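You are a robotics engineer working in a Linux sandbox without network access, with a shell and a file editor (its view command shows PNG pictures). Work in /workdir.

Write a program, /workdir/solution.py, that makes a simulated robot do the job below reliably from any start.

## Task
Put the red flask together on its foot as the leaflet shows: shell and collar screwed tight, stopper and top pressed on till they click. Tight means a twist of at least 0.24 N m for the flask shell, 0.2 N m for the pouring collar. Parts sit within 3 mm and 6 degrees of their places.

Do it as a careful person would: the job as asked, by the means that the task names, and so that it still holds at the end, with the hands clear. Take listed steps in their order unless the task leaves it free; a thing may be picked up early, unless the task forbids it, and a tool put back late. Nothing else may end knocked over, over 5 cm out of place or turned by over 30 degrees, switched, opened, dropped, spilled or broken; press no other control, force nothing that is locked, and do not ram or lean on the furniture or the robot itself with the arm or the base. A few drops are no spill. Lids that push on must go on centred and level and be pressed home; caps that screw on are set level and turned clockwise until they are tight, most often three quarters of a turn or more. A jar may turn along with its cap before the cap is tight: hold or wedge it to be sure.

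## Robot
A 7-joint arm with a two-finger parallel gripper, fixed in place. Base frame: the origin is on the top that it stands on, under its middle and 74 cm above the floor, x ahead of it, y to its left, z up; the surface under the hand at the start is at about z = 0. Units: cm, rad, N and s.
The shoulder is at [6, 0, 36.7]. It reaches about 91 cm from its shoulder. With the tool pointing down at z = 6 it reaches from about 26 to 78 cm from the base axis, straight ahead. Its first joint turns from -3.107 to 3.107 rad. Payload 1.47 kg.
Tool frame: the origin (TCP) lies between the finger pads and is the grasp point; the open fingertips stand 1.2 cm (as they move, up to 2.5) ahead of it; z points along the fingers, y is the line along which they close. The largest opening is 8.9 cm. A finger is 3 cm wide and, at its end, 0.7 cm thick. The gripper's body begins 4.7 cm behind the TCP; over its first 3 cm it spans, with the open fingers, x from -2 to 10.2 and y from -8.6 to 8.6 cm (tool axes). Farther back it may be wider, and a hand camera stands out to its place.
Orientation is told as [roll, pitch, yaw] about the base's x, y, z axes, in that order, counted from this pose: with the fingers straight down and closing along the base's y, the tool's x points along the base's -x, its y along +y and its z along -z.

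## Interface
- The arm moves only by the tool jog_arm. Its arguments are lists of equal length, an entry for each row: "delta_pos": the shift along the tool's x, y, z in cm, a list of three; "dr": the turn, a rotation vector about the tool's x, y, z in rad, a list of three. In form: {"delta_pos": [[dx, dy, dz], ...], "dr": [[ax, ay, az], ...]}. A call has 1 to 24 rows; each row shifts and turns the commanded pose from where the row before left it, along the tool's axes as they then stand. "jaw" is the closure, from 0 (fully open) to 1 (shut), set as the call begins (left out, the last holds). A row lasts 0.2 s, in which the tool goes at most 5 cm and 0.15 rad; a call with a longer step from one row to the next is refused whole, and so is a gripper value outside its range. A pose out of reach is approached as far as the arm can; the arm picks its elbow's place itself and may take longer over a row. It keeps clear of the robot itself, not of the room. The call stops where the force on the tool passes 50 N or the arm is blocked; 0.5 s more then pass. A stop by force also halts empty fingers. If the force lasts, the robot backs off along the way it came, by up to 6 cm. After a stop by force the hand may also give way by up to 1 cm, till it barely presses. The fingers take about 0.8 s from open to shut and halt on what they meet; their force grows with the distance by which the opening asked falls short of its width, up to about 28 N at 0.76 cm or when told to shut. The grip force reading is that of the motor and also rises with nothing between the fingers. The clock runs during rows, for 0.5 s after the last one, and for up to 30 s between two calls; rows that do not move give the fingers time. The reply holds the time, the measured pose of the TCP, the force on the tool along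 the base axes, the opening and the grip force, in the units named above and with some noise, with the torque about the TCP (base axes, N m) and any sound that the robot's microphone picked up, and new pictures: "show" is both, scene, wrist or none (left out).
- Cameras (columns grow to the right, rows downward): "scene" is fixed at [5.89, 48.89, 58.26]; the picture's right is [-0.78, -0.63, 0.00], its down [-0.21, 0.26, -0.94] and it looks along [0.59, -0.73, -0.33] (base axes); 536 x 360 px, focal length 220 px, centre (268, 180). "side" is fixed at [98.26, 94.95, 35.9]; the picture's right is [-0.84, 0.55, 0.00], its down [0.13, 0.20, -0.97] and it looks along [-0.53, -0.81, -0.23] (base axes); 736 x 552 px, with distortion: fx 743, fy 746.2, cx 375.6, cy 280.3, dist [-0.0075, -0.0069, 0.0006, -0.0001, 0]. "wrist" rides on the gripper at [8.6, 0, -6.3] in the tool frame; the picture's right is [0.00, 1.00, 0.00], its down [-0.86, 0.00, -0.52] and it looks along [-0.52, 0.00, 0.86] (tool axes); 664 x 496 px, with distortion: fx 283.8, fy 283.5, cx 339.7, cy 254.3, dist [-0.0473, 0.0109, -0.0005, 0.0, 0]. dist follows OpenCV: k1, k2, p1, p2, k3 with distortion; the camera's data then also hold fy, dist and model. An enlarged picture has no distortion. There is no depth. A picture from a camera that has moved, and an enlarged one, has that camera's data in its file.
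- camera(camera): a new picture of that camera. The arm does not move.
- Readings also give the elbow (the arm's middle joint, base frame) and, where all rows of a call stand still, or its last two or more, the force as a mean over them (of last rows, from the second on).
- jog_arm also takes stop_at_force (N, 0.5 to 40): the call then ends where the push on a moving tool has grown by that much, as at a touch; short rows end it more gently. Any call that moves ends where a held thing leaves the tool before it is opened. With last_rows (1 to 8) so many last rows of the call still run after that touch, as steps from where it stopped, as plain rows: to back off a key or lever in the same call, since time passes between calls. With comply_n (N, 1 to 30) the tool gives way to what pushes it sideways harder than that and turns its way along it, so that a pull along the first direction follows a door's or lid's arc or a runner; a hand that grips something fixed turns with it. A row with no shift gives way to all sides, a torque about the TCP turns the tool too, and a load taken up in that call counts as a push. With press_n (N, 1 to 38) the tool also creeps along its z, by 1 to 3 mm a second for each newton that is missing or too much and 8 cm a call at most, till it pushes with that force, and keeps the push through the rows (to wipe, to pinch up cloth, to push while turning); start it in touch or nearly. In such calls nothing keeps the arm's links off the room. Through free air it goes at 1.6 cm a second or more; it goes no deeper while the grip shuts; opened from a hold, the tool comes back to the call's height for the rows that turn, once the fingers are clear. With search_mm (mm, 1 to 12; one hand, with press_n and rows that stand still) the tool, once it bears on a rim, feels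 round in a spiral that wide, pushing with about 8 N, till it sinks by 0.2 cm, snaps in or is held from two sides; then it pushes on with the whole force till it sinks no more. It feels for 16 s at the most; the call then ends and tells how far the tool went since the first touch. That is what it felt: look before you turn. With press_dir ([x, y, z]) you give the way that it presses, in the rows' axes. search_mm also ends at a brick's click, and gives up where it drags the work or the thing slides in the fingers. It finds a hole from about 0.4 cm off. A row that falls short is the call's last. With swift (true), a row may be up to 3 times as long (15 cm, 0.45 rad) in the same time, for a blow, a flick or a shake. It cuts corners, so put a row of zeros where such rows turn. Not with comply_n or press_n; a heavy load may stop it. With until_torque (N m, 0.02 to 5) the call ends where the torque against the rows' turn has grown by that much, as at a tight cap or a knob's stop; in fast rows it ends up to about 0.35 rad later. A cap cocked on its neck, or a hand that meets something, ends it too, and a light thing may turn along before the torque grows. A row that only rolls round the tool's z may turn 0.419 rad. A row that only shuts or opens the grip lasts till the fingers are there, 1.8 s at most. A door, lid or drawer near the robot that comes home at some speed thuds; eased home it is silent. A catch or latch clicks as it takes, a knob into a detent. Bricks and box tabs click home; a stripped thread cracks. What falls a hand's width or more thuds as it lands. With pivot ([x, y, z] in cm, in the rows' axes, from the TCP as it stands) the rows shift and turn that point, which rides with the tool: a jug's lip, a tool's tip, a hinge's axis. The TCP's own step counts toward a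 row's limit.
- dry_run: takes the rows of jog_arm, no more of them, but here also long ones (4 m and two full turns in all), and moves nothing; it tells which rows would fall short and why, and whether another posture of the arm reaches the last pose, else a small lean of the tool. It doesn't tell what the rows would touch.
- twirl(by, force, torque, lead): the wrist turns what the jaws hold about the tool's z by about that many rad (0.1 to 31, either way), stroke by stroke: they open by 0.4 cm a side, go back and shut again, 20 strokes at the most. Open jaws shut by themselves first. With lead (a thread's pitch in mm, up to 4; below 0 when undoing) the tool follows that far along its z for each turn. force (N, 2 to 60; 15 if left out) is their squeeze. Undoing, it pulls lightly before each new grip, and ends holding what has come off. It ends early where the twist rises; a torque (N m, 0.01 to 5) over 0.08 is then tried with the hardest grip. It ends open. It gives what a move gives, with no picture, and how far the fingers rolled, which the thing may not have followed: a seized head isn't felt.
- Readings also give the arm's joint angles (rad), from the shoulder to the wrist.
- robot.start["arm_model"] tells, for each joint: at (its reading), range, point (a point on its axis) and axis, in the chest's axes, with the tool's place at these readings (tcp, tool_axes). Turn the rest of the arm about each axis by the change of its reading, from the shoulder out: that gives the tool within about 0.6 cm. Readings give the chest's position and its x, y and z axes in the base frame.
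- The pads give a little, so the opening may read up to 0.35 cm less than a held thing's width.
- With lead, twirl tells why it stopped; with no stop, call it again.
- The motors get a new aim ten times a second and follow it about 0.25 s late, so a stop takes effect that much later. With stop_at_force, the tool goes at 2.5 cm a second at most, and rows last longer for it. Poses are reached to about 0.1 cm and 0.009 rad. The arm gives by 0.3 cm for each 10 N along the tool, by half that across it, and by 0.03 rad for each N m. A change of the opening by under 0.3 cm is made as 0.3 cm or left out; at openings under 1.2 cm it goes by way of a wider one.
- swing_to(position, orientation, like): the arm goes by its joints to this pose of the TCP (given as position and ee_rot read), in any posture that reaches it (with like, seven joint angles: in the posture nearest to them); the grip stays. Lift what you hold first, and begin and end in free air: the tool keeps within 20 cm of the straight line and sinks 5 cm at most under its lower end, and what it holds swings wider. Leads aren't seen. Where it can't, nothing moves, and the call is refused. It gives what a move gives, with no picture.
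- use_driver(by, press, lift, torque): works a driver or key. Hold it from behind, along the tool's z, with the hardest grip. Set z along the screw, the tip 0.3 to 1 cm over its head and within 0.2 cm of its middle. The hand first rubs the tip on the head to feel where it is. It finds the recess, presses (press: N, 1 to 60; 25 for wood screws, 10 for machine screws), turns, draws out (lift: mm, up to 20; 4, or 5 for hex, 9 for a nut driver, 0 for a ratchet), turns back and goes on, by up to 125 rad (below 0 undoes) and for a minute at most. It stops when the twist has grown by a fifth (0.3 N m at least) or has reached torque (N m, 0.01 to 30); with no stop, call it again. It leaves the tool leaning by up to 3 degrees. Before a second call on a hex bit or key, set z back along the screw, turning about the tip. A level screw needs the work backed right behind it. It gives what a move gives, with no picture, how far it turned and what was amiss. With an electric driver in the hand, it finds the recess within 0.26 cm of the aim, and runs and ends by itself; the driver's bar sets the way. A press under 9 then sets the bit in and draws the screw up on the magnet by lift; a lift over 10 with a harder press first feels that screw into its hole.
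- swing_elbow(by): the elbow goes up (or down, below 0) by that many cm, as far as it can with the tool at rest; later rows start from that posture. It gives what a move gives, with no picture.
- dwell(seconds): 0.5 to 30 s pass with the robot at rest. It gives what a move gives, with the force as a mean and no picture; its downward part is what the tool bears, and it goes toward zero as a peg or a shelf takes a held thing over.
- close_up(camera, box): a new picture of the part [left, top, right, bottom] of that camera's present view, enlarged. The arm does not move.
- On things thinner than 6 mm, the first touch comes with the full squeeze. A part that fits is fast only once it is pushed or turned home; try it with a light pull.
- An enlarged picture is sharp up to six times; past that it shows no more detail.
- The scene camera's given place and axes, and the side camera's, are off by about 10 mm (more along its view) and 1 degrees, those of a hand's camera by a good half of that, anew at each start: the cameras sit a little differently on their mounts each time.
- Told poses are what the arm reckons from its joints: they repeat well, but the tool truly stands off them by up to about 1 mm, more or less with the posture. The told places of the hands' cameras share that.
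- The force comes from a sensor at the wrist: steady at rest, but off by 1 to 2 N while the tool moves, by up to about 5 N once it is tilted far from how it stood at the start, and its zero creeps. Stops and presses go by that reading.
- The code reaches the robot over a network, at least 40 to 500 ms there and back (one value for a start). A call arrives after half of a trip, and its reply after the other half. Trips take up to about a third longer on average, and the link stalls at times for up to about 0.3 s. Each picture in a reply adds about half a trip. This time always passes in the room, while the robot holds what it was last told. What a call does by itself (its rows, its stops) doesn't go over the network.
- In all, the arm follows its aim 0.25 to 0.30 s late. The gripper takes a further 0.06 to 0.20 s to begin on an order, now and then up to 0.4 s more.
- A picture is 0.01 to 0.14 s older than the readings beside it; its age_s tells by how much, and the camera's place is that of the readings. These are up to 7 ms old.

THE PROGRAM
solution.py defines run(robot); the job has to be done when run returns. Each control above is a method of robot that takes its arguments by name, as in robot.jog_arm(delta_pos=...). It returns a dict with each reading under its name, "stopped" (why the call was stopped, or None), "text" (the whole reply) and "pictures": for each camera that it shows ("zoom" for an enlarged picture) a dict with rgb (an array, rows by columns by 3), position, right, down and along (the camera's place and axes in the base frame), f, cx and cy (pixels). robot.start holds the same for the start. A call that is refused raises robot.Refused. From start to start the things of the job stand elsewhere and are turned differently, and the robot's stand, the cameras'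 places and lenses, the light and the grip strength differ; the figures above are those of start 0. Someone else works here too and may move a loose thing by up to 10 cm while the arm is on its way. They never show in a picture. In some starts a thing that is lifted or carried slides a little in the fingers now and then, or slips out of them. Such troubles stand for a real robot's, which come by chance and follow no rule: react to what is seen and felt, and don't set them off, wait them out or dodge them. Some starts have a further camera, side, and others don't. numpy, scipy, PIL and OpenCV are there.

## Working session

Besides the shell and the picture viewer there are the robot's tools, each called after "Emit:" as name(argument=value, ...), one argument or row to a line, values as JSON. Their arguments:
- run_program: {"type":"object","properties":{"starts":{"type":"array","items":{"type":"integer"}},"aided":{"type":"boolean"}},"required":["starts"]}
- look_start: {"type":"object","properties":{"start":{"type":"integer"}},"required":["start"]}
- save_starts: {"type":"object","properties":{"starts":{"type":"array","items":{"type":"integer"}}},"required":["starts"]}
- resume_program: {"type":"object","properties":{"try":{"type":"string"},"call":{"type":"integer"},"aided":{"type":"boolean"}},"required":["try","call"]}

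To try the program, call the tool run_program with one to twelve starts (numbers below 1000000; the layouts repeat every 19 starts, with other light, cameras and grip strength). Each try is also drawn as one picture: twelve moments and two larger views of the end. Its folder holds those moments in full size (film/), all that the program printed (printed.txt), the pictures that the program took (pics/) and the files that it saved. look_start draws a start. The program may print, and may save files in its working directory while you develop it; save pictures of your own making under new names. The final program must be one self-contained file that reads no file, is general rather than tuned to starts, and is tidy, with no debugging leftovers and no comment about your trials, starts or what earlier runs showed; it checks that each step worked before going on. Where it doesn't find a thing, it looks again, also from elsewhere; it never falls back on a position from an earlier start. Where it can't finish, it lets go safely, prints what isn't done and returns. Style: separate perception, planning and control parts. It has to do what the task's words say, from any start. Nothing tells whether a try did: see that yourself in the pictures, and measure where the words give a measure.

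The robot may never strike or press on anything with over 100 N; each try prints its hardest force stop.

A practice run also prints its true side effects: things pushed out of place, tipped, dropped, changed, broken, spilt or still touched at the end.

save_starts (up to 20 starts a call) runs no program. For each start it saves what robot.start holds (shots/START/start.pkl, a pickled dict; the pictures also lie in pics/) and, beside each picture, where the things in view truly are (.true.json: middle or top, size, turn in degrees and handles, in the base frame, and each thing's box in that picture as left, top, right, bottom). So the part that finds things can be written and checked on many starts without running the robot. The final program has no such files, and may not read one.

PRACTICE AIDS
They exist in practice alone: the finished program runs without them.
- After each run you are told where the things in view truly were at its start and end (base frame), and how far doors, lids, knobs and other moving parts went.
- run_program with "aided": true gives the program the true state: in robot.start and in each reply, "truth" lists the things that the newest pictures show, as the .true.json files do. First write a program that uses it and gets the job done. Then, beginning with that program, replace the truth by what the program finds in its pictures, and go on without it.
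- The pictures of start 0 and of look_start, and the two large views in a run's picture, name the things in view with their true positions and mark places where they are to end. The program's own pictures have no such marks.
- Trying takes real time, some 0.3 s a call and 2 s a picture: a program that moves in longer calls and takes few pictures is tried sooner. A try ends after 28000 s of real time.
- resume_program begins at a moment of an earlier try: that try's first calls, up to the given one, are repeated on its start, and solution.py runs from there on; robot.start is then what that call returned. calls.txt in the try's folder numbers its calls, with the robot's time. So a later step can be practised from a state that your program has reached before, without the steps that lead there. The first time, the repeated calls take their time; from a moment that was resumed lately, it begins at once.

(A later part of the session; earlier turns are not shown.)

```bash
cd /workdir && wc -l src/*.py && cat dev/build.sh && cat src/a_head.py src/d_planning.py
```

```text
   53 src/a_head.py
  118 src/b_shapes.py
   65 src/b_shapes2.py
  402 src/c_perception.py
  397 src/d_planning.py
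  202 src/e_control.py
  620 src/f_job.py
 1857 total
#!/bin/bash
# build.sh [dev|final]
cd /workdir && cat src/*.py > dev/lib.py
[ "$1" = dev ] && cat dev/lib.py dev/hooks.py > solution.py
[ "$1" = final ] && cp dev/lib.py solution.py
python3 -m py_compile dev/lib.py
"""Assemble the red flask on its foot: cushion, liner, seal, shell, collar, stopper, top.

The file has four parts: the shapes of the things, perception (finding and measuring them with
the wrist camera), planning (grasps and paths) and control (arm motions and the job's steps).
Units are cm, rad, N and N m; places are in the robot's base frame.
"""
from collections import Counter
from contextlib import suppress
from copy import copy
from dataclasses import dataclass, field
from functools import cached_property

import cv2
import numpy as np
from scipy import ndimage
from scipy.optimize import least_squares
from scipy.spatial import ConvexHull
from scipy.spatial.transform import Rotation

X, Y, Z = np.eye(3)


def unit(v):
    return v / np.maximum(np.linalg.norm(v, axis=-1, keepdims=True), 1e-9)


def turn(rotvec):
    return Rotation.from_rotvec(rotvec).as_matrix()


def angle_between(a, b):
    return float(np.arccos(np.clip(unit(a) @ unit(b), -1, 1)))


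def wrap(angle):
    return (angle + np.pi) % (2 * np.pi) - np.pi


def heading(angle):
    return np.array([np.cos(angle), np.sin(angle), 0.0])


def azimuth(direction):
    return np.arctan2(direction[1], direction[0])


def level_gap(a, b):
    return float(np.hypot(a[0] - b[0], a[1] - b[1]))


def at_height(point, z):
    return np.array([point[0], point[1], z], float)



# ======================================================================================
# Planning
# ======================================================================================

TOOL_DOWN = np.diag([-1.0, 1.0, -1.0])
SHOULDER = np.array([6.0, 0.0, 36.7])
ARM_FOLDED, ARM_STRETCHED = 11.7, 64.5   # the least and the most from the shoulder to the wrist
HAND_LENGTH, HAND_OFFSET = 24.7, 7.6     # from the wrist to the TCP: along the tool, and across it
COLUMN_RADIUS = 7.0                      # of the arm's first link
PLATE_FRONT, PLATE_TOP = 14.0, 11.0      # of the plate that carries the arm
TRAVEL_HEIGHT = 23.0
WRIST_LIMIT = 2.9
YAWS = np.arange(-8, 8) * np.pi / 8
LEAN_RANGE = (-0.55, 1.12)   # how far the hand can lean near the board: camera down, camera up
FALLEN = 0.6                 # a part that is tilted more has to be stood up first


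def tool_at(yaw, lean=0.0):
    """The tool's axes with the fingers down and the camera looking towards heading(yaw)."""
    return turn(yaw * Z) @ TOOL_DOWN @ turn(lean * Y)


def swing_between(a, b):
    """The rotation vector of the shortest turn from one direction to another."""
    return unit(np.cross(a, b)) * angle_between(a, b)


def lean_and_yaw(tool):
    lean = swing_between(-Z, tool[:, 2])
    camera_side = turn(-lean) @ tool[:, 0]
    return lean, azimuth(-camera_side)


def bearing(point):
    return azimuth(point - SHOULDER)


def wrist_angle(tcp, tool):
    """About where the last joint stands at a pose, with the elbow up."""
    return wrap(bearing(tcp) - np.pi - lean_and_yaw(tool)[1])


def overreach(tcp, tool, margin=0.0):
    """How far the wrist gets too far out (above 0) or in (below 0) on the way down to a pose."""
    outward, along = heading(bearing(tcp)), tool[:, 2]
    across = unit(outward - (outward @ along) * along)
    wrist = tcp - HAND_LENGTH * along - HAND_OFFSET * across - SHOULDER
    rise = max(-wrist[2], wrist[2] + max(TRAVEL_HEIGHT - tcp[2], 0))
    span, longest = np.hypot(*wrist[:2]), np.sqrt(ARM_STRETCHED ** 2 - rise ** 2)
    return span - np.clip(span, ARM_FOLDED + margin, longest - margin)


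def within_reach(tcp, tool, margin):
    """The place nearest to a wanted one that the hand reaches with a margin."""
    return tcp - overreach(tcp, tool, margin) * heading(bearing(tcp))


def hand_points(opening):
    """Points over the fingers, knuckles, body, camera and wrist, in the tool's axes."""
    half, tip = opening / 2, finger_reach(opening)
    boxes = [((-1.5, 1.5), (half, half + 0.8), (tip - 1.5, tip)),
             ((-1.5, 1.5), (half, half + 1.6), (tip - 4.5, tip - 2.0)),
             ((-2.0, 2.0), (half, half + 4.2), (-9.0, tip - 4.7)),
             ((-3.8, 3.8), (0.0, 6.2), (-16.0, -6.5)),
             ((-6.0, -3.8), (0.0, 2.8), (-14.0, -8.5)),
             ((6.5, 11.0), (0.0, 2.6), (-9.0, -4.7)),
             ((-5.5, 5.5), (0.0, 5.5), (-26.0, -17.0))]
    points = np.concatenate([
        np.stack(np.meshgrid(*[np.linspace(a, b, int((b - a) / 2.2) + 2) for a, b in box]), -1)
        .reshape(-1, 3) for box in boxes])
    return np.concatenate([points, points * [1, -1, 1]])


class Bench:
    """What is known to be where: the board, its fittings, the loose parts and the flask so far."""

    def __init__(self):
        self.flask, self.loose = {}, {}
        self.lost = []        # parts that have to be looked for
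        self.fell = set()     # parts that may no longer stand upright
        self.peg = None       # where the seal is kept
        self.back = self.along = self.yaw = None

    def set_board(self, foot, back):
        self.flask, self.loose = {FOOT: foot}, {}
        self.back, self.along, self.yaw = back, np.cross(Z, back), azimuth(back)

    @property
    def middle(self):
        return self.flask[FOOT].base

    @property
    def flask_top(self):
        return max(pose.at(shape.height)[2] for shape, pose in self.flask.items())

    def others(self, shape):
        return [item for item in {**self.flask, **self.loose}.items() if item[0] is not shape]

    def note(self, shape, where=None, pose=None):
        """Note that a part is now among the loose ones or on the flask, or else in the hand."""
        self.flask.pop(shape, None)
        self.loose.pop(shape, None)
        self.lost = [other for other in self.lost if other is not shape]
        if where is not None:
            where[shape] = pose

    def lose(self, shape):
        self.note(shape)
        self.lost.append(shape)

    def home(self, shape, height=None):
        """A part's upright pose on the flask: in its seat, or at a height over the board."""
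        handling = HANDLING[shape]
        centre = self.flask[handling.onto].at(handling.onto.height)
        height = handling.seat if height is None else height
        return Pose(at_height(centre, self.middle[2] + height))

    def is_set_on(self, shape):
        """Whether a part rests on the flask so that it can be fastened."""
        pose, rest = self.flask[shape], self.home(shape, HANDLING[shape].rest)
        leeway = {CUSHION: 0.4, SEAL: 0.3}.get(shape, 0.12)
        return (level_gap(pose.at(shape.height / 2), rest.base) < 0.25 + leeway
                and pose.tilt < leeway and pose.base[2] < rest.base[2] + leeway)

    def is_home(self, shape):
        pose, home = self.flask[shape], self.home(shape)
        tolerance = 0.3 if shape in SCREWED + LATCHED else 0.2
        return (abs(pose.base[2] - home.base[2]) < tolerance and pose.tilt < 0.07
                and level_gap(pose.base, home.base) < 0.35)

    def on_board(self, points, margin=0.0):
        offset = points - self.middle
        return ((np.abs(offset @ self.along) < BOARD_HALF_LENGTH + margin)
                & (np.abs(offset @ self.back) < BOARD_HALF_WIDTH + margin))

    def ground(self, points):
        """Height of the board or table under points. The leaflet may lean anywhere behind."""
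        behind = (points - self.middle) @ self.back - BOARD_HALF_WIDTH
        return np.maximum(self.middle[2] - BOARD_THICKNESS * ~self.on_board(points, 0.5),
                          np.minimum(1.5 * behind, 27.0))

    def obstacles(self, points, ignored=()):
        """For each thing on the board: the points' level distance from it, and its top."""
        rounds = [(self.middle, self.middle, 5.8, self.middle[2] + 1.0)]
        if self.peg is not None:
            rounds.append((self.peg, self.peg, 1.9, self.middle[2] + 1.3))
        for shape, pose in self.others(None):
            if shape not in ignored:
                rounds.append((pose.base, pose.at(shape.height), shape.radius,
                               shape.hull(pose)[:, 2].max()))
        for a, b, radius, top in rounds:
            offset, length = (points - a)[:, :2], (b - a)[:2]
            along = np.clip(offset @ length / max(length @ length, 1e-6), 0, 1)
            yield np.linalg.norm(offset - np.outer(along, length), axis=1) - radius, top

    def headroom(self, points, margin):
        """How far the points can sink before one meets something within a level margin of it."""
        floor = self.ground(points)
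        for shape in self.lost:
            floor = np.maximum(floor, self.middle[2] + shape.height)
        for distance, top in self.obstacles(points):
            floor = np.maximum(floor, np.where(distance < margin, top, -np.inf))
        return (points[:, 2] - floor).min()

    def elbow_room(self, points, ignored=()):
        """The least level distance from the points to a thing as high as they are, up to 2.5."""
        room = 2.5 if (points[:, 2] > self.ground(points) - 0.05).all() else -2.5
        room = np.where(points[:, 2] < PLATE_TOP, points[:, 0] - PLATE_FRONT,
                        np.hypot(*(points - SHOULDER).T[:2]) - COLUMN_RADIUS).min(initial=room)
        for distance, top in self.obstacles(points, ignored):
            room = distance[points[:, 2] < top + 0.15].min(initial=room)
        return room

    def free_spots(self):
        """The places on the board, in easy reach, that are farthest from everything, best first."""
        spots = np.array([self.middle + u * self.along + v * self.back
                          for u in range(-27, 28, 3) for v in range(-9, 4, 3)])
        room = np.min([distance - 0.3 * min(top - self.middle[2], 15)
                       for distance, top in self.obstacles(spots)], axis=0)
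        reach = np.linalg.norm((spots - SHOULDER)[:, :2], axis=1)
        cost = 0.5 * np.maximum(np.abs(reach - 47) - 8, 0) - np.minimum(room, 10)
        return spots[np.argsort(cost)[:20]]

    def resting_poses(self, shape, on_side):
        """How a loose part may lie, on its side or on end, on the board or the table."""
        if on_side:
            count = int(np.pi * max(shape.height / 0.9, 6))
            rests = [rest.moved(0, turn(2 * np.pi * k / count * Z))
                     for rest in shape.rests() if rest.axis[0] > 0.1 for k in range(count)]
        elif shape is SEAL:
            rests = [Pose(PEG_LUG_HEIGHT * Z), Pose(0 * Z)]
        else:
            rests = [Pose(0 * Z)] + [Pose(shape.height * Z, -Z)] * (shape in self.fell)
        drops = (0, BOARD_THICKNESS) if shape in self.fell else (0,)
        return [rest.moved(self.middle - drop * Z) for rest in rests for drop in drops]

    def leaning_poses(self, shape):
        """The ways in which a fallen part may lean, with its middle over the foot."""
        step = min(1.2 / shape.height, 0.25)
        for tilt in np.arange(step, np.pi / 2 if shape is SEAL else np.pi, step):
            if shape.height > 6 and tilt > 0.35 and abs(tilt - np.pi / 2) > 0.2:
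                continue
            for angle in np.arange(0, 2 * np.pi, step / np.sin(tilt)):
                axis = turn(tilt * heading(angle)) @ Z
                pose = Pose(-shape.height / 2 * axis, axis)
                yield pose.moved(self.middle + (0.4 - shape.hull(pose)[:, 2].min()) * Z)

    def settled(self, shape, pose):
        """The resting pose on the board or the table that is nearest to a pose."""
        rest = min(shape.rests(), key=lambda rest: abs(rest.tilt - pose.tilt))
        middle = pose.at(shape.height / 2)
        ground = self.middle[2] - (0 if self.on_board(middle) else BOARD_THICKNESS)
        return rest.moved(at_height(middle, ground), turn(azimuth(pose.axis) * Z))

    def may_lie(self, shape, pose, ignored=()):
        """Whether a loose part would be in reach at a pose, with ground under it and room."""
        middle = pose.at(shape.height / 2)
        below_board = shape.hull(pose)[:, 2].min() < self.middle[2] - 1.5
        return (middle[0] > PLATE_FRONT and level_gap(middle, SHOULDER) < 85
                and below_board != self.on_board(middle)
                and (middle - self.middle) @ self.back < BOARD_HALF_WIDTH + shape.radius + 1
                and all(level_gap(middle, place.at(other.height / 2)) > other.radius + 1
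                        for other, place in self.others(shape) if other not in ignored))


def opening_for(width):
    return min(width + 2.0, 8.9)


def grip_depth(shape, pose, opening):
    """How far a part, at pose in the tool, reaches back between the fingers."""
    return finger_reach(opening) - min(pose.base[2], pose.at(shape.height)[2])


def tip_play(shape, pose, opening):
    """How much wider than the opening the fingers stand where they meet a part near their tips."""
    return np.interp(grip_depth(shape, pose, opening), [0.7, 0.85], [0.1, 0.0])


def clear_of_ground(bench, tcp, tool, width):
    """A grasp, raised as far as the closed fingers need to stay off the ground."""
    corners = tcp + np.array([[x, 0, finger_reach(width)] for x in (-1.5, 1.5)]) @ tool.T
    return tcp + max((bench.ground(corners) + 0.12 - corners[:, 2]).max(), 0) * Z, tool


def top_grasp(bench, shape, pose, yaw, lean=0.0):
    """The TCP and the tool's axes that take a part from its upper end."""
    width, tips = HANDLING[shape].width, HANDLING[shape].tips
    if shape is SEAL and shape in bench.flask:
        tips = -0.1   # the liner's shoulder lies just below
    if shape in SCREWED:
        tips += 0.8 * abs(np.sin(lean))   # the fingers' lower corners stand over a flange
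    tool = turn(swing_between(Z, pose.axis)) @ tool_at(yaw, lean)
    tcp = pose.at(tips) - tool @ [-0.7 * np.sign(lean), 0, finger_reach(width)]
    return clear_of_ground(bench, tcp, tool, width)


def girth_grasp(bench, shape, pose, yaw, lean):
    """The TCP and the tool's axes that take a part across its girth, however it lies."""
    tool, width = tool_at(yaw, lean), 2 * shape.radius
    closing = tool[:, 1]
    tool = turn(swing_between(closing, closing - (closing @ pose.axis) * pose.axis)) @ tool
    height = max(0.6 * shape.height, min(shape.height, 2.7))
    if pose.axis[2] < -0.9:
        height = shape.height / 2
    tcp = pose.at(height) - (finger_reach(width) - 0.9) * tool[:, 2]
    return clear_of_ground(bench, tcp, tool, width)


def grip_for(shape, pose):
    """The grasp for a part that lies so, the width it meets, and the length of its approach."""
    if pose.tilt > FALLEN:
        return girth_grasp, 2 * shape.radius, shape.radius + 3.5
    return top_grasp, HANDLING[shape].width, shape.height - HANDLING[shape].tips + 2.2


def room_for(bench, tcp, tool, opening, ignored):
    """The hand's level distance from the nearest thing at a pose; -inf past the wrist's limit."""
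    if abs(wrist_angle(tcp, tool)) > WRIST_LIMIT:
        return -np.inf
    return bench.elbow_room(tcp + hand_points(opening) @ tool.T, ignored)


def best_yaw(bench, tcp_and_tool, opening, ignored, liked):
    """The yaw near the liked one that leaves the hand most room."""
    return wrap(max(liked + YAWS, key=lambda yaw: (
        room_for(bench, *tcp_and_tool(yaw), opening, ignored) - 0.4 * abs(yaw - liked))))


def room_from_above(bench, shape, pose):
    """The most room that the hand can have when it takes a part from above."""
    opening = opening_for(HANDLING[shape].width)
    return max(room_for(bench, *top_grasp(bench, shape, pose, bench.yaw + yaw), opening, [shape])
               for yaw in YAWS)


def lies_awkwardly(bench, shape):
    """Whether a loose part has fallen over, or is too near, far or hemmed in for a plain pick."""
    pose = bench.loose[shape]
    return (pose.tilt > FALLEN or overreach(*top_grasp(bench, shape, pose, bench.yaw)) != 0
            or shape.height < 6 and room_from_above(bench, shape, pose) < 0.3)


def ease(bench, places, tool, opening, shape):
    """How easily the hand stands at these places by a part: with room, and well in reach."""
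    return (min(0.8, *(room_for(bench, tcp, tool, opening, [shape]) for tcp in places))
            - 0.2 * max(abs(overreach(tcp, tool, 3.0)) for tcp in places))


def rescue_angles(bench, shape):
    """The yaw and lean of the grasp for a part that lies awkwardly.

    Room and reach come first. Then a fallen part is taken with the camera low over its
    upper end, from where the hand can turn it farthest.
    """
    pose = bench.loose[shape]
    grasp, width, standoff = grip_for(shape, pose)
    on_side = pose.tilt > FALLEN and pose.axis[2] > -0.9
    liked_yaw = azimuth(-pose.axis) if on_side else bench.yaw
    liked_lean = LEAN_RANGE[0] if pose.tilt > FALLEN else 0.0

    def merit(angles):
        tcp, tool = grasp(bench, shape, pose, *angles)
        return (ease(bench, (tcp, tcp - standoff * tool[:, 2]), tool, opening_for(width), shape)
                - 0.4 * abs(angles[1] - liked_lean) - 0.1 * abs(angles[0] - liked_yaw))

    return max(((liked_yaw + yaw, lean) for yaw in ((0, np.pi) if on_side else YAWS)
                for lean in np.arange(-4, 5) / 4 * LEAN_RANGE[0]), key=merit)


def hooking(bench):
    """The TCP, the tool's axes and the stroke by which a fingertip draws the seal clear."""
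    pose, options = bench.loose[SEAL], []
    for yaw in bench.yaw + YAWS:
        for lean in (-0.5, 0.5):
            tool = tool_at(yaw, lean)
            stroke = -6 * unit(at_height(tool[:, 2], 0))
            tcp = pose.at(0.1) + 0.1 * stroke - tool @ [-1.5 * np.sign(lean), 0, finger_reach(0)]
            goal = bench.settled(SEAL, pose.moved(stroke))
            room = min(room_from_above(bench, SEAL, goal),
                       bench.elbow_room(SEAL.hull(goal), [SEAL]))
            merit = (ease(bench, (tcp + Z, tcp + stroke), tool, 0.0, SEAL)
                     + 0.2 * (room + bench.on_board(goal.base, -3))
                     - 0.1 * abs(overreach(goal.at(2), TOOL_DOWN, 3.0)))
            options.append((merit, tcp, tool, stroke))
    return max(options, key=lambda option: option[0])[1:]


def resting_lean(shape, pose):
    """The lean at which a held part, at pose in the tool, rests as nearly upright as it can."""
    rests = np.array([rest.tilt for rest in shape.rests()])
    return min(np.linspace(*LEAN_RANGE, 168), key=lambda lean: (
        rests + 4 * np.abs(angle_between(tool_at(0, lean) @ pose.axis, Z) - rests)).min())


def landing(bench, shape, pose, opening):
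    """The TCP and the tool's axes that rest a held part, at pose in the tool, on a free spot."""
    body, lean = np.vstack([hand_points(opening), shape.hull(pose)]), resting_lean(shape, pose)
    liked = bench.yaw + (np.pi if lean > 0.3 else 0)
    options = []
    for rank, spot in enumerate(bench.free_spots()):
        for aside in (0, -0.4, 0.4, -0.8, 0.8):
            tool = tool_at(liked + aside, lean)
            points = body @ tool.T
            tcp = at_height(spot - tool @ pose.at(shape.height / 2), spot[2] - points[:, 2].min())
            if abs(wrist_angle(tcp, tool)) < WRIST_LIMIT:
                merit = bench.elbow_room(tcp + points) - 0.04 * rank - 0.4 * abs(aside)
                options.append((merit, tcp, tool))
    return max(options, key=lambda option: option[0])[1:]


def route(bench, start, goal, wrist, body, lowest, stride):
    """Waypoints from one (tcp, tool) to another, no higher than the things between them ask.

    body holds the points that travel, in the tool's axes; wrist is the last joint's angle.
    """
    (from_lean, from_yaw), (to_lean, to_yaw) = lean_and_yaw(start[1]), lean_and_yaw(goal[1])
    unturned = wrist + wrap(bearing(goal[0]) - bearing(start[0]))
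    spin = min(wrap(to_yaw - from_yaw) + np.array([0, -2, 2]) * np.pi,
               key=lambda a: abs(a) + 100 * max(abs(unturned - a) - WRIST_LIMIT, 0))
    count = int(max(level_gap(start[0], goal[0]) / stride,
                    (abs(spin) + np.linalg.norm(to_lean - from_lean)) / 0.135)) + 1
    stations = [(start[0] + (goal[0] - start[0]) * f,
                 turn(from_lean + (to_lean - from_lean) * f) @ tool_at(from_yaw + spin * f))
                for f in np.linspace(0, 1, count + 1)]
    stations[1:-1] = [(within_reach(tcp, tool, 1.7), tool) for tcp, tool in stations[1:-1]]
    needed = np.array([tcp[2] + 1.4 - bench.headroom(tcp + body @ tool.T, 1.3 + stride / 2)
                       for tcp, tool in stations])
    legs = np.maximum(np.maximum(needed[1:], needed[:-1]), lowest)
    legs = np.minimum(np.maximum.accumulate(np.maximum(legs, start[0][2])),
                      np.maximum.accumulate(np.maximum(legs, goal[0][2])[::-1])[::-1])
    waypoints = []
    for height, before, after in zip(legs, stations, stations[1:]):
        waypoints += [(at_height(tcp, height), tool) for tcp, tool in (before, after)]
    return waypoints + [goal]
```

```bash
cd /workdir && cat src/e_control.py
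```

```text
# ======================================================================================
# Control
# ======================================================================================

LOOKOUTS = np.array([(46, 5, 36), (40, 28, 36), (40, -22, 36), (60, 0, 34)], float)


class Mishap(Exception):
    """A step went wrong in a way that another try may mend."""


class Stuck(Exception):
    """The job cannot go on."""


class Arm:
    """Moves the arm and the fingers, and keeps the newest readings."""
    WIDEST = 8.9

    def __init__(self, robot, bench):
        self.robot, self.bench, self.clicks = robot, bench, 0
        self.held = None   # the part in the fingers, and its pose in the tool's axes
        self._read(robot.start)
        self._aim_here()

    def _read(self, reply):
        self.tcp = np.array(reply['position'], float)
        self.tool = Rotation.from_euler('xyz', reply['ee_rot']).as_matrix() @ TOOL_DOWN
        self.force = np.array(reply.get('mean force', reply['ft_force']), float)
        self.twist = reply['wrist_torque'][2]
        self.opening, self.squeeze = reply['width'], reply['gripper_force']
        self.joints, self.elbow = reply['joint angles'], np.array(reply['elbow'], float)
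        self.clicks += any(sound in str(reply.get('heard')) for sound in ('snap', 'click'))
        return reply

    def _order(self, control, **arguments):
        try:
            return self._read(control(**arguments))
        except self.robot.Refused as refusal:
            self._aim_here()
            raise Mishap(f'the robot refused a move ({refusal})') from refusal

    def _aim_here(self):
        self.aim_tcp, self.aim_tool = self.tcp, self.tool

    def _jog(self, poses, **options):
        """Run one row to each pose. Returns why the arm stopped early, or None."""
        for first in range(0, len(poses), 24):
            origin, shifts, turns = self.aim_tcp, [], []
            for tcp, tool in poses[first:first + 24]:
                shifts.append((self.aim_tool.T @ (tcp - self.aim_tcp)).tolist())
                turns.append(Rotation.from_matrix(self.aim_tool.T @ tool).as_rotvec().tolist())
                self.aim_tcp, self.aim_tool = tcp, tool
            reply = self._order(self.robot.jog_arm, delta_pos=shifts, dr=turns, **options)
            stopped = reply['stopped']
            if stopped and "row's line" in reply['text']:
                line = unit(self.aim_tcp - origin)
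                self.aim_tcp = origin + line * ((self.tcp - origin) @ line)
            elif stopped or 'press_n' in options:
                self._aim_here()
            if stopped and 'left the tool' in stopped and self.held:
                raise Mishap('it slipped')
            if stopped:
                return stopped
        return None

    def _rows(self, waypoints, stride):
        rows, tcp, tool = [], self.aim_tcp, self.aim_tool
        for goal, goal_tool in waypoints:
            spin = Rotation.from_matrix(tool.T @ goal_tool).as_rotvec()
            distance, angle = np.linalg.norm(goal - tcp), np.linalg.norm(spin)
            count = int(max(distance / stride, angle / 0.14) + 0.99)
            rows += [(tcp + (goal - tcp) * k / count, tool @ turn(spin * k / count))
                     for k in range(1, count + 1)]
            tcp, tool = rows[-1] if rows else (tcp, tool)
        return rows

    @property
    def yaw(self):
        return lean_and_yaw(self.aim_tool)[1]

    # ---- through free air

    def follow(self, waypoints, stride=4.0):
        """Pass through the waypoints, by at most stride in a row."""
        stopped = self._jog(self._rows(waypoints, stride))
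        if stopped and 'left the tool' in stopped:
            stopped = self._jog(self._rows(waypoints[-1:], stride))
        if not stopped and np.linalg.norm(self.tcp - self.aim_tcp) > 1.0:
            self.wait()
        if stopped or np.linalg.norm(self.tcp - self.aim_tcp) > 1.0:
            self._aim_here()
            raise Mishap(f'the arm did not get there ({stopped or "out of reach"})')

    def move(self, tcp, tool=None, stride=4.0):
        self.follow([(tcp, self.aim_tool if tool is None else tool)], stride)

    def rise(self, by, stride=2.0):
        self.move(self.aim_tcp + by * Z, stride=stride)

    def move_exactly(self, tcp, tool):
        """Move, and take out what the arm stands off its aim."""
        self.move(tcp, tool, stride=1.5)
        if np.linalg.norm(self.tcp - tcp) > 0.08 or np.abs(self.tool - tool).max() > 0.012:
            self._aim_here()
            self.move(tcp, tool)

    def travel(self, tcp, tool):
        """Go over the things on the bench: well above them if empty, low and slowly if not."""
        body, lowest, stride = hand_points(self.opening), TRAVEL_HEIGHT, 4.0
        if self.held:
            shape, pose = self.held
            body, lowest, stride = np.vstack([body, shape.hull(pose), pose.base]), 0.0, 2.0
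        self.raise_elbow()
        self.follow(route(self.bench, (self.aim_tcp, self.aim_tool), (tcp, tool), self.joints[6],
                          body, lowest, stride), stride + 0.05)
        self.raise_elbow()

    def raise_elbow(self):
        """Bring the elbow back up if it has drifted aside, where there may be furniture."""
        if abs((self.elbow - SHOULDER) @ heading(bearing(self.tcp) + np.pi / 2)) > 10:
            with suppress(Mishap):
                self._order(self.robot.swing_elbow, by=20)

    def roomy_tool(self, tcp, aside=0.0):
        """Upright tool axes that leave the hand room at a place, facing the back if they can."""
        return tool_at(best_yaw(self.bench, lambda yaw: (tcp, tool_at(yaw)), self.opening, (),
                                self.bench.yaw + aside))

    def hover(self, place, aside=0.0):
        tcp = within_reach(place, TOOL_DOWN, 3.0)
        self.travel(tcp, self.roomy_tool(tcp, aside))

    @property
    def swerve(self):
        """How far the elbow has swung aside, which brings joints near their limits."""
        return max(abs(self.joints[2]), abs(self.joints[4]))

    def untwist(self):
        """Go to a high pose in free air, and take the elbow-up posture there."""
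        tcp = LOOKOUTS[0]
        yaw = bearing(tcp) - 0.9
        wrist = wrist_angle(tcp, tool_at(yaw))
        with suppress(Mishap):
            self.move(at_height(self.tcp, tcp[2]))
            self.move(tcp, tool_at(self.yaw))
            if self.swerve < 0.4:
                return
            self.roll(wrist + 0.3 - self.joints[6])
        self._order(self.robot.swing_to, position=tcp.tolist(), orientation=[0, 0, float(yaw)],
                    like=[bearing(tcp), -0.2, 0, 2.2, 0, 1.2, wrist])
        self.aim_tcp, self.aim_tool = tcp, tool_at(yaw)

    # ---- in touch

    def feel(self, tcp, force=3.0, stride=0.5):
        """Move until something is touched. Returns whether that happened."""
        rows = self._rows([(tcp, self.aim_tool)], stride)
        return self._jog(rows, stop_at_force=force) is not None

    def push(self, shift, spin=0.0):
        """One small step in contact, with a roll about the fingers."""
        self._jog([(self.aim_tcp + shift, self.aim_tool @ turn(spin * Z))])

    def roll(self, angle, rate=0.4, **options):
        count = int(abs(angle) / rate) + 1
        self._jog([(self.aim_tcp, self.aim_tool @ turn(angle * k / count * Z))
                   for k in range(1, count + 1)], **options)

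    def twirl(self, angle, torque):
        """Screw or unscrew what is between the fingers. Returns whether the twist stopped it."""
        reply = self._order(self.robot.twirl, by=angle, force=25, torque=torque,
                            lead=3.0 if angle > 0 else -3.0)
        self._aim_here()
        return 'twist' in (reply['stopped'] or '')

    def wait(self):
        self._order(self.robot.dwell, seconds=0.5)

    # ---- the fingers

    def open_to(self, opening):
        closure = float(np.clip(1 - opening / self.WIDEST, 0, 1))
        self._order(self.robot.jog_arm, delta_pos=[[0, 0, 0]], dr=[[0, 0, 0]], jaw=closure)

    def in_tool(self, pose):
        return pose.moved(-self.tool.T @ self.tcp, self.tool.T)

    def held_pose(self):
        return self.held[1].moved(self.tcp, self.tool)

    def feels_part(self):
        """Whether something is between the fingers; a light hold is tightened to tell."""
        if self.squeeze < 3:
            self.open_to(self.opening - 0.5)
        return self.squeeze > 1.5 and self.opening > 0.3

    def release(self, by=1.5):
        self.held = None
        self.open_to(self.opening + by)
```

```bash
cd /workdir && sed -n 1,330p src/f_job.py
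```

```text
class Scout:
    """Moves the camera about to find the board, the loose parts and what is on the flask."""

    def __init__(self, arm, eyes, bench):
        self.arm, self.eyes, self.bench, self.searches = arm, eyes, bench, Counter()

    def survey(self):
        """Find the foot, learn from it how the camera sits, find the parts and feel the height."""
        arm, bench, mount = self.arm, self.bench, self.eyes.mount
        arm.open_to(Arm.WIDEST)
        arm.untwist()
        self.find_foot()
        arm.hover(bench.middle + 20 * Z)
        sightings = self.sight_foot_all_round()
        foot = calibrate(mount, sightings, at_height(bench.middle, BOARD_THICKNESS))
        bench.flask[FOOT] = foot
        views = self.look_over()
        for shape in (SHELL, LINER, TOP, COLLAR, SEAL, CUSHION, STOPPER):
            fit = self.seek(shape, views, bench.resting_poses(shape, on_side=False))
            if fit.support > LIKELY:
                bench.note(shape, bench.loose, fit.pose)
            else:
                self.locate(shape)
        bench.peg = bench.loose[SEAL].base
        arm.hover(foot.at(TRAVEL_HEIGHT - foot.base[2]))
        self.glance()
        self.locate_lost()
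        arm.hover(foot.at(7))
        sightings += self.sight_foot(0.8)
        underside = self.feel_foot()
        bench.flask[FOOT] = calibrate(mount, sightings, at_height(foot.base, underside))
        for shape, pose in bench.loose.items():
            bench.loose[shape] = pose.moved((underside - foot.base[2]) * Z)

    def find_foot(self):
        for lookout in LOOKOUTS:
            self.arm.move(lookout, tool_at(bearing(lookout) - 0.9))
            view, below = self.eyes.wide(), Pose(at_height(lookout, BOARD_THICKNESS))
            for place in search([view], FOOT, below, 33, 0.0, 3):
                fit = self.eyes.examine(FOOT, [place.pose], level_slides(1.0, 1.5))
                if fit.support > LIKELY:
                    self.bench.set_board(fit.pose, board_direction([view], fit.pose.base))
                    return
        raise Mishap('the foot was not found')

    def sight_foot(self, span):
        pose = self.bench.flask[FOOT]
        view = self.eyes.close_up(FOOT, pose, span)
        fit = fit_pose(view, FOOT, pose, level_slides(span, span))
        fit = fit_pose(view, FOOT, fit.pose, level_slides(0.4, 0.8))
        return [Sighting(view, fit.pose)] if fit.support > LIKELY else []

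    def sight_foot_all_round(self):
        wrist, sightings = self.arm.joints[6], self.sight_foot(2.5)
        for _ in range(3):
            self.arm.roll(-np.pi / 2 if wrist > 0 else np.pi / 2)
            sightings += self.sight_foot(2.5)
        self.arm.roll(wrist - self.arm.joints[6])
        if len(sightings) < 3:
            raise Mishap('the foot could not be measured')
        return sightings

    def feel_foot(self):
        """Touch the foot's floor with the fingertips. Returns the height of its underside."""
        arm = self.arm
        arm.open_to(0)
        touched = arm.feel(self.bench.middle + 1.2 * Z, force=2, stride=0.2)
        underside = arm.tcp[2] - finger_reach(arm.opening) - FOOT_FLOOR
        arm.rise(5)
        if not touched or abs(underside - self.bench.middle[2]) > 1.0:
            raise Mishap('the foot was not where it was seen')
        return underside

    # ---- loose parts

    def look_over(self, aside=0.0):
        """Wide views of the board from over both its halves and its middle."""
        arm, bench, views = self.arm, self.bench, []
        arm.open_to(Arm.WIDEST)
        for offset in (-14, 14, 0):
            arm.hover(bench.middle + offset * bench.along - 2 * bench.back + 30 * Z, aside)
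            views.append(self.eyes.wide())
        return views

    def likely_places(self, shape, views, poses, leaning):
        """The distinct places where the views suggest a part in one of the poses, best first."""
        span, slack, count = (6 + shape.height / 2, 0.4, 3) if leaning else (36, 0.2, 12)
        fits = [fit for pose in poses for fit in search(views, shape, pose, span, slack, count)
                if self.bench.may_lie(shape, fit.pose, (FOOT, CUSHION) if leaning else ())]
        places = []
        for fit in sorted(fits, key=lambda fit: -fit.support):
            if len(places) < (10 if leaning else 5) and all(
                    np.linalg.norm(fit.pose.base - place.base) > 3
                    or angle_between(fit.pose.axis, place.axis) > 0.5 for place in places):
                places.append(fit.pose)
        return places

    def examine_loose(self, shape, pose, span):
        """Measure a loose part near a pose. One that fell may lean, or lie on something."""
        slides, tilts = level_slides(span), ()
        if shape in self.bench.fell:
            across = unit(np.cross(pose.axis, [0.3, 0.5, 0.1]))
            slides = level_slides(span, min(span, 0.9))
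            tilts = [(way, min(span, 1) / max(shape.height, 5))
                     for way in (across, np.cross(pose.axis, across))]
        return self.eyes.examine(shape, [pose], slides, tilts, self.bench.others(shape))

    def examine_from_over(self, shape, pose):
        """The best fit near a pose; a part that fell is tried either way round."""
        with suppress(Mishap):
            self.arm.hover(at_height(pose.at(shape.height / 2), TRAVEL_HEIGHT))
        fit = self.examine_loose(shape, pose, 1.5)
        if shape in self.bench.fell and fit.support > ABSENT:
            flipped = Pose(fit.pose.at(shape.height), -fit.pose.axis)
            poses = [fit.pose] if shape is SEAL else [fit.pose, flipped]
            fit = max([fit] + [self.examine_loose(shape, pose, 0.6) for pose in poses],
                      key=lambda fit: fit.evidence)
        return fit

    def seek(self, shape, views, poses, best=Fit(None), leaning=False):
        """Look closely at the likely places, from here and from over each, till a fit is sure."""
        places = self.likely_places(shape, views, poses, leaning) if best.support < SURE else []
        for place in [] if shape in self.bench.fell else places:
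            if best.support < SURE:
                best = best_of([best, self.examine_loose(shape, place, 2.5)])
        for place in places:
            if best.support < SURE:
                best = best_of([best, self.examine_from_over(shape, place)])
        return best

    def locate(self, shape):
        """Look for a part standing, on the flask, lying and leaning, and again from other sides."""
        bench, sides = self.bench, (0.0, 0.0, -1.6, 3.1)
        for _ in sides:
            views = self.look_over(sides[self.searches[shape] % len(sides)])
            self.searches[shape] += 1
            fit = self.seek(shape, views, bench.resting_poses(shape, on_side=False))
            doubtful = fit.support < (SURE if shape in bench.fell else LIKELY)
            if doubtful and self.find_on_flask(shape):
                return
            if shape in bench.fell:
                fit = self.seek(shape, views, bench.leaning_poses(shape), fit, leaning=True)
                fit = self.seek(shape, views, bench.resting_poses(shape, on_side=True), fit)
            if fit.support > LIKELY:
                return bench.note(shape, bench.loose, fit.pose)
            bench.fell.add(shape)
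        raise Stuck(f'the {shape.name} was not found')

    def locate_lost(self):
        while self.bench.lost:
            self.locate(self.bench.lost[0])

    def glance(self):
        """Check in one wide view that the loose parts in sight are still where they were."""
        view = self.eyes.wide()
        in_hand = [(self.arm.held[0], self.arm.held_pose())] if self.arm.held else []
        for shape, pose in list(self.bench.loose.items()):
            others = self.bench.others(shape) + in_hand
            if seems_gone(view, shape, pose, others):
                if self.eyes.examine(shape, [pose], level_slides(0.8), (), others).support < ABSENT:
                    self.bench.lose(shape)

    # ---- parts on the flask and in the hand

    def see_on_flask(self, shape, guesses):
        """Measure a part on the flask, where it may sit cocked. Returns whether it was seen."""
        tilt = 0.15 if shape.height < 5 else 0.03
        cocked = [guess.moved(0, turn(1.8 * tilt * heading(angle)), guess.at(shape.height / 2))
                  for guess in guesses for angle in np.arange(6) * np.pi / 3]
        fit = self.eyes.examine(shape, guesses + cocked, level_slides(0.4, 0.6),
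                                [(X, tilt), (Y, tilt)], self.bench.others(shape))
        if fit.support > LIKELY:
            self.bench.note(shape, self.bench.flask, fit.pose)
        return fit.support > LIKELY

    def find_on_flask(self, shape):
        bench, handling = self.bench, HANDLING[shape]
        if any(other not in bench.flask for other in list(HANDLING)[:list(HANDLING).index(shape)]):
            return False
        guesses = [bench.home(shape, height)
                   for height in np.arange(handling.seat, handling.rest + 1, 0.8)]
        self.arm.hover(guesses[-1].at(shape.height + 4))
        return self.see_on_flask(shape, guesses)

    def check_seat(self, shape):
        """Look from just over the flask whether a part sits in its place."""
        home = self.bench.home(shape)
        self.arm.move(at_height(home.base, self.bench.flask_top + 3.8), stride=1.5)
        if not self.see_on_flask(shape, [home, self.bench.flask[shape]]):
            raise Mishap('it is no longer seen on the flask')
        return self.bench.is_home(shape)

    def check_hold(self):
        """Measure how the part sits in the fingers, for it may have slid."""
        arm, shape, pose = self.arm, self.arm.held[0], self.arm.held_pose()
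        x, y, z = arm.tool.T
        guesses = [pose.moved(slide * z, turn(tilt * y), arm.tcp + 1.5 * z)
                   for slide in (0, 0.8) for tilt in (0, -0.17, 0.17)]
        width = arm.opening + tip_play(*arm.held, arm.opening)
        tilts = [(y, 0.1), (x, 0.08 if shape is SEAL else 0.02)]
        fit = self.eyes.examine(shape.squeezed(y, width) if shape in RUBBER else shape, guesses,
                                [(x, 0.7), (y, 0.15), (z, 0.9)], tilts, self.bench.others(shape))
        if fit.support < LIKELY or grip_depth(shape, arm.in_tool(fit.pose), arm.opening) < 0.1:
            raise Mishap('it is not seen in the fingers')
        arm.held = shape, arm.in_tool(fit.pose)


class Carrier:
    """Takes parts, and sets them on the flask or down on the board."""

    def __init__(self, arm, scout, bench):
        self.arm, self.scout, self.bench = arm, scout, bench

    def remeasure(self, shape, span):
        bench = self.bench
        if shape in bench.flask:
            if self.scout.see_on_flask(shape, [bench.flask[shape]]):
                return bench.flask[shape]
        else:
            fit = self.scout.examine_loose(shape, bench.loose[shape], span)
            if fit.support > LIKELY:
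                bench.loose[shape] = fit.pose
                return fit.pose
        raise Mishap('it is no longer where it was')

    def straddle(self, shape, pose, grasp, standoff):
        """Bring the open fingers round a part, to the grasp for its pose. Returns that pose."""
        arm = self.arm
        tcp, tool = grasp(pose)
        before = tcp - standoff * tool[:, 2]
        arm.travel(at_height(before, max(before[2], TRAVEL_HEIGHT)), tool)
        self.scout.glance()
        if self.bench.lost:
            raise Mishap(f'the {self.bench.lost[0].name} has been moved')
        arm.move(before, tool)
        tcp, tool = grasp(self.remeasure(shape, 0.8))
        arm.move_exactly(tcp - standoff * tool[:, 2], tool)
        if arm.feel(arm.aim_tcp + ((tcp - arm.aim_tcp) @ tool[:, 2]) * tool[:, 2], force=4):
            if np.linalg.norm(arm.tcp - tcp) > 0.4:
                raise Mishap('the fingers met something')
        pose = self.remeasure(shape, 0.4)
        miss = at_height(grasp(pose)[0] - arm.tcp, 0)
        if np.linalg.norm(miss) > 0.06:
            arm.move(arm.aim_tcp + miss)
        return pose

    def pinch_off_ground(self, ask):
        """Close on a ring that lies flat, with the fingertips brushing the ground."""
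        arm = self.arm
        arm.open_to(ask + 0.7)
        arm.feel(arm.aim_tcp - 0.6 * Z, force=1.5, stride=0.15)
        arm.open_to(ask)

    def pinch_on_peg(self, ask):
        """Close on the soft ring so lightly and evenly that it stays free on the peg or neck."""
        arm = self.arm
        arm.wait()
        unloaded = arm.force
        arm.open_to(ask)
        for _ in range(6):
            if abs(arm.opening - ask) < 0.05:
                break
            arm.open_to(ask + 0.6)
            arm.open_to(ask)
        for _ in range(6):
            arm.wait()
            sideways = (arm.force - unloaded) @ arm.tool[:, 1]
            if abs(sideways) < 0.15:
                break
            arm.push(0.05 * np.sign(sideways) * arm.tool[:, 1])

    def lift(self, shape, pose, width):
        """Close the fingers on a part of this width, raise it a little and check the hold."""
        arm = self.arm
        play = tip_play(shape, arm.in_tool(pose), width)
        ask = width - HANDLING[shape].give - play
        if shape is not SEAL:
            arm.open_to(ask)
        elif play > 0.05 and shape in self.bench.loose:
            self.pinch_off_ground(ask)
        else:
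            self.pinch_on_peg(ask)
        if abs(arm.opening - width) > 1.0:
            raise Mishap('the fingers did not close on it')
        self.bench.note(shape)
        arm.held = shape, arm.in_tool(pose)
        arm.follow([(arm.aim_tcp + 0.15 * k * Z, arm.aim_tool) for k in (1, 2, 3, 4, 5, 8, 12)], 1)
        self.scout.check_hold()
        self.scout.glance()

    def take(self, shape, pose, yaw, lean=0.0):
        grasp, width, standoff = grip_for(shape, pose)
        self.arm.open_to(opening_for(width))
        pose = self.straddle(shape, pose, lambda seen: grasp(self.bench, shape, seen, yaw, lean),
                             standoff)
        self.lift(shape, pose, width)

    def pick(self, shape):
        """Take an upright part, from the board or from the flask."""
        bench = self.bench
        pose, opening = {**bench.loose, **bench.flask}[shape], opening_for(HANDLING[shape].width)
        if shape is SEAL and shape in bench.flask:   # squeezed across its slope, it clamps the neck
            yaw = min(azimuth(pose.axis) + np.array([-0.5, 0.5]) * np.pi,
                      key=lambda a: abs(wrist_angle(pose.base, tool_at(a))))
        else:
            yaw = best_yaw(bench, lambda a: top_grasp(bench, shape, pose, a), opening, [shape],
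                           bench.yaw)
        self.take(shape, pose, yaw)

    def rescue(self, shape):
        """Bring a part that lies awkwardly to a free spot, and more upright if it fell."""
        pose = self.bench.loose[shape]
        if shape is SEAL and pose.tilt <= FALLEN:
            self.draw_seal_clear()
        else:
            self.take(shape, pose, *rescue_angles(self.bench, shape))
            self.put_down()

    def draw_seal_clear(self):
        """Slide the seal along by a fingertip in its hole: leaning fingers can't lift it."""
        arm, bench = self.arm, self.bench
        tcp, tool, stroke = hooking(bench)
        arm.open_to(0)
        arm.travel(tcp + 2 * Z, tool)
        for share in (0.15, 0.25, 0.6):
            arm.feel(at_height(arm.aim_tcp, tcp[2] - 1.5), force=2, stride=0.25)
            arm.rise(0.15)
            arm.feel(arm.aim_tcp + share * stroke, force=6)
```

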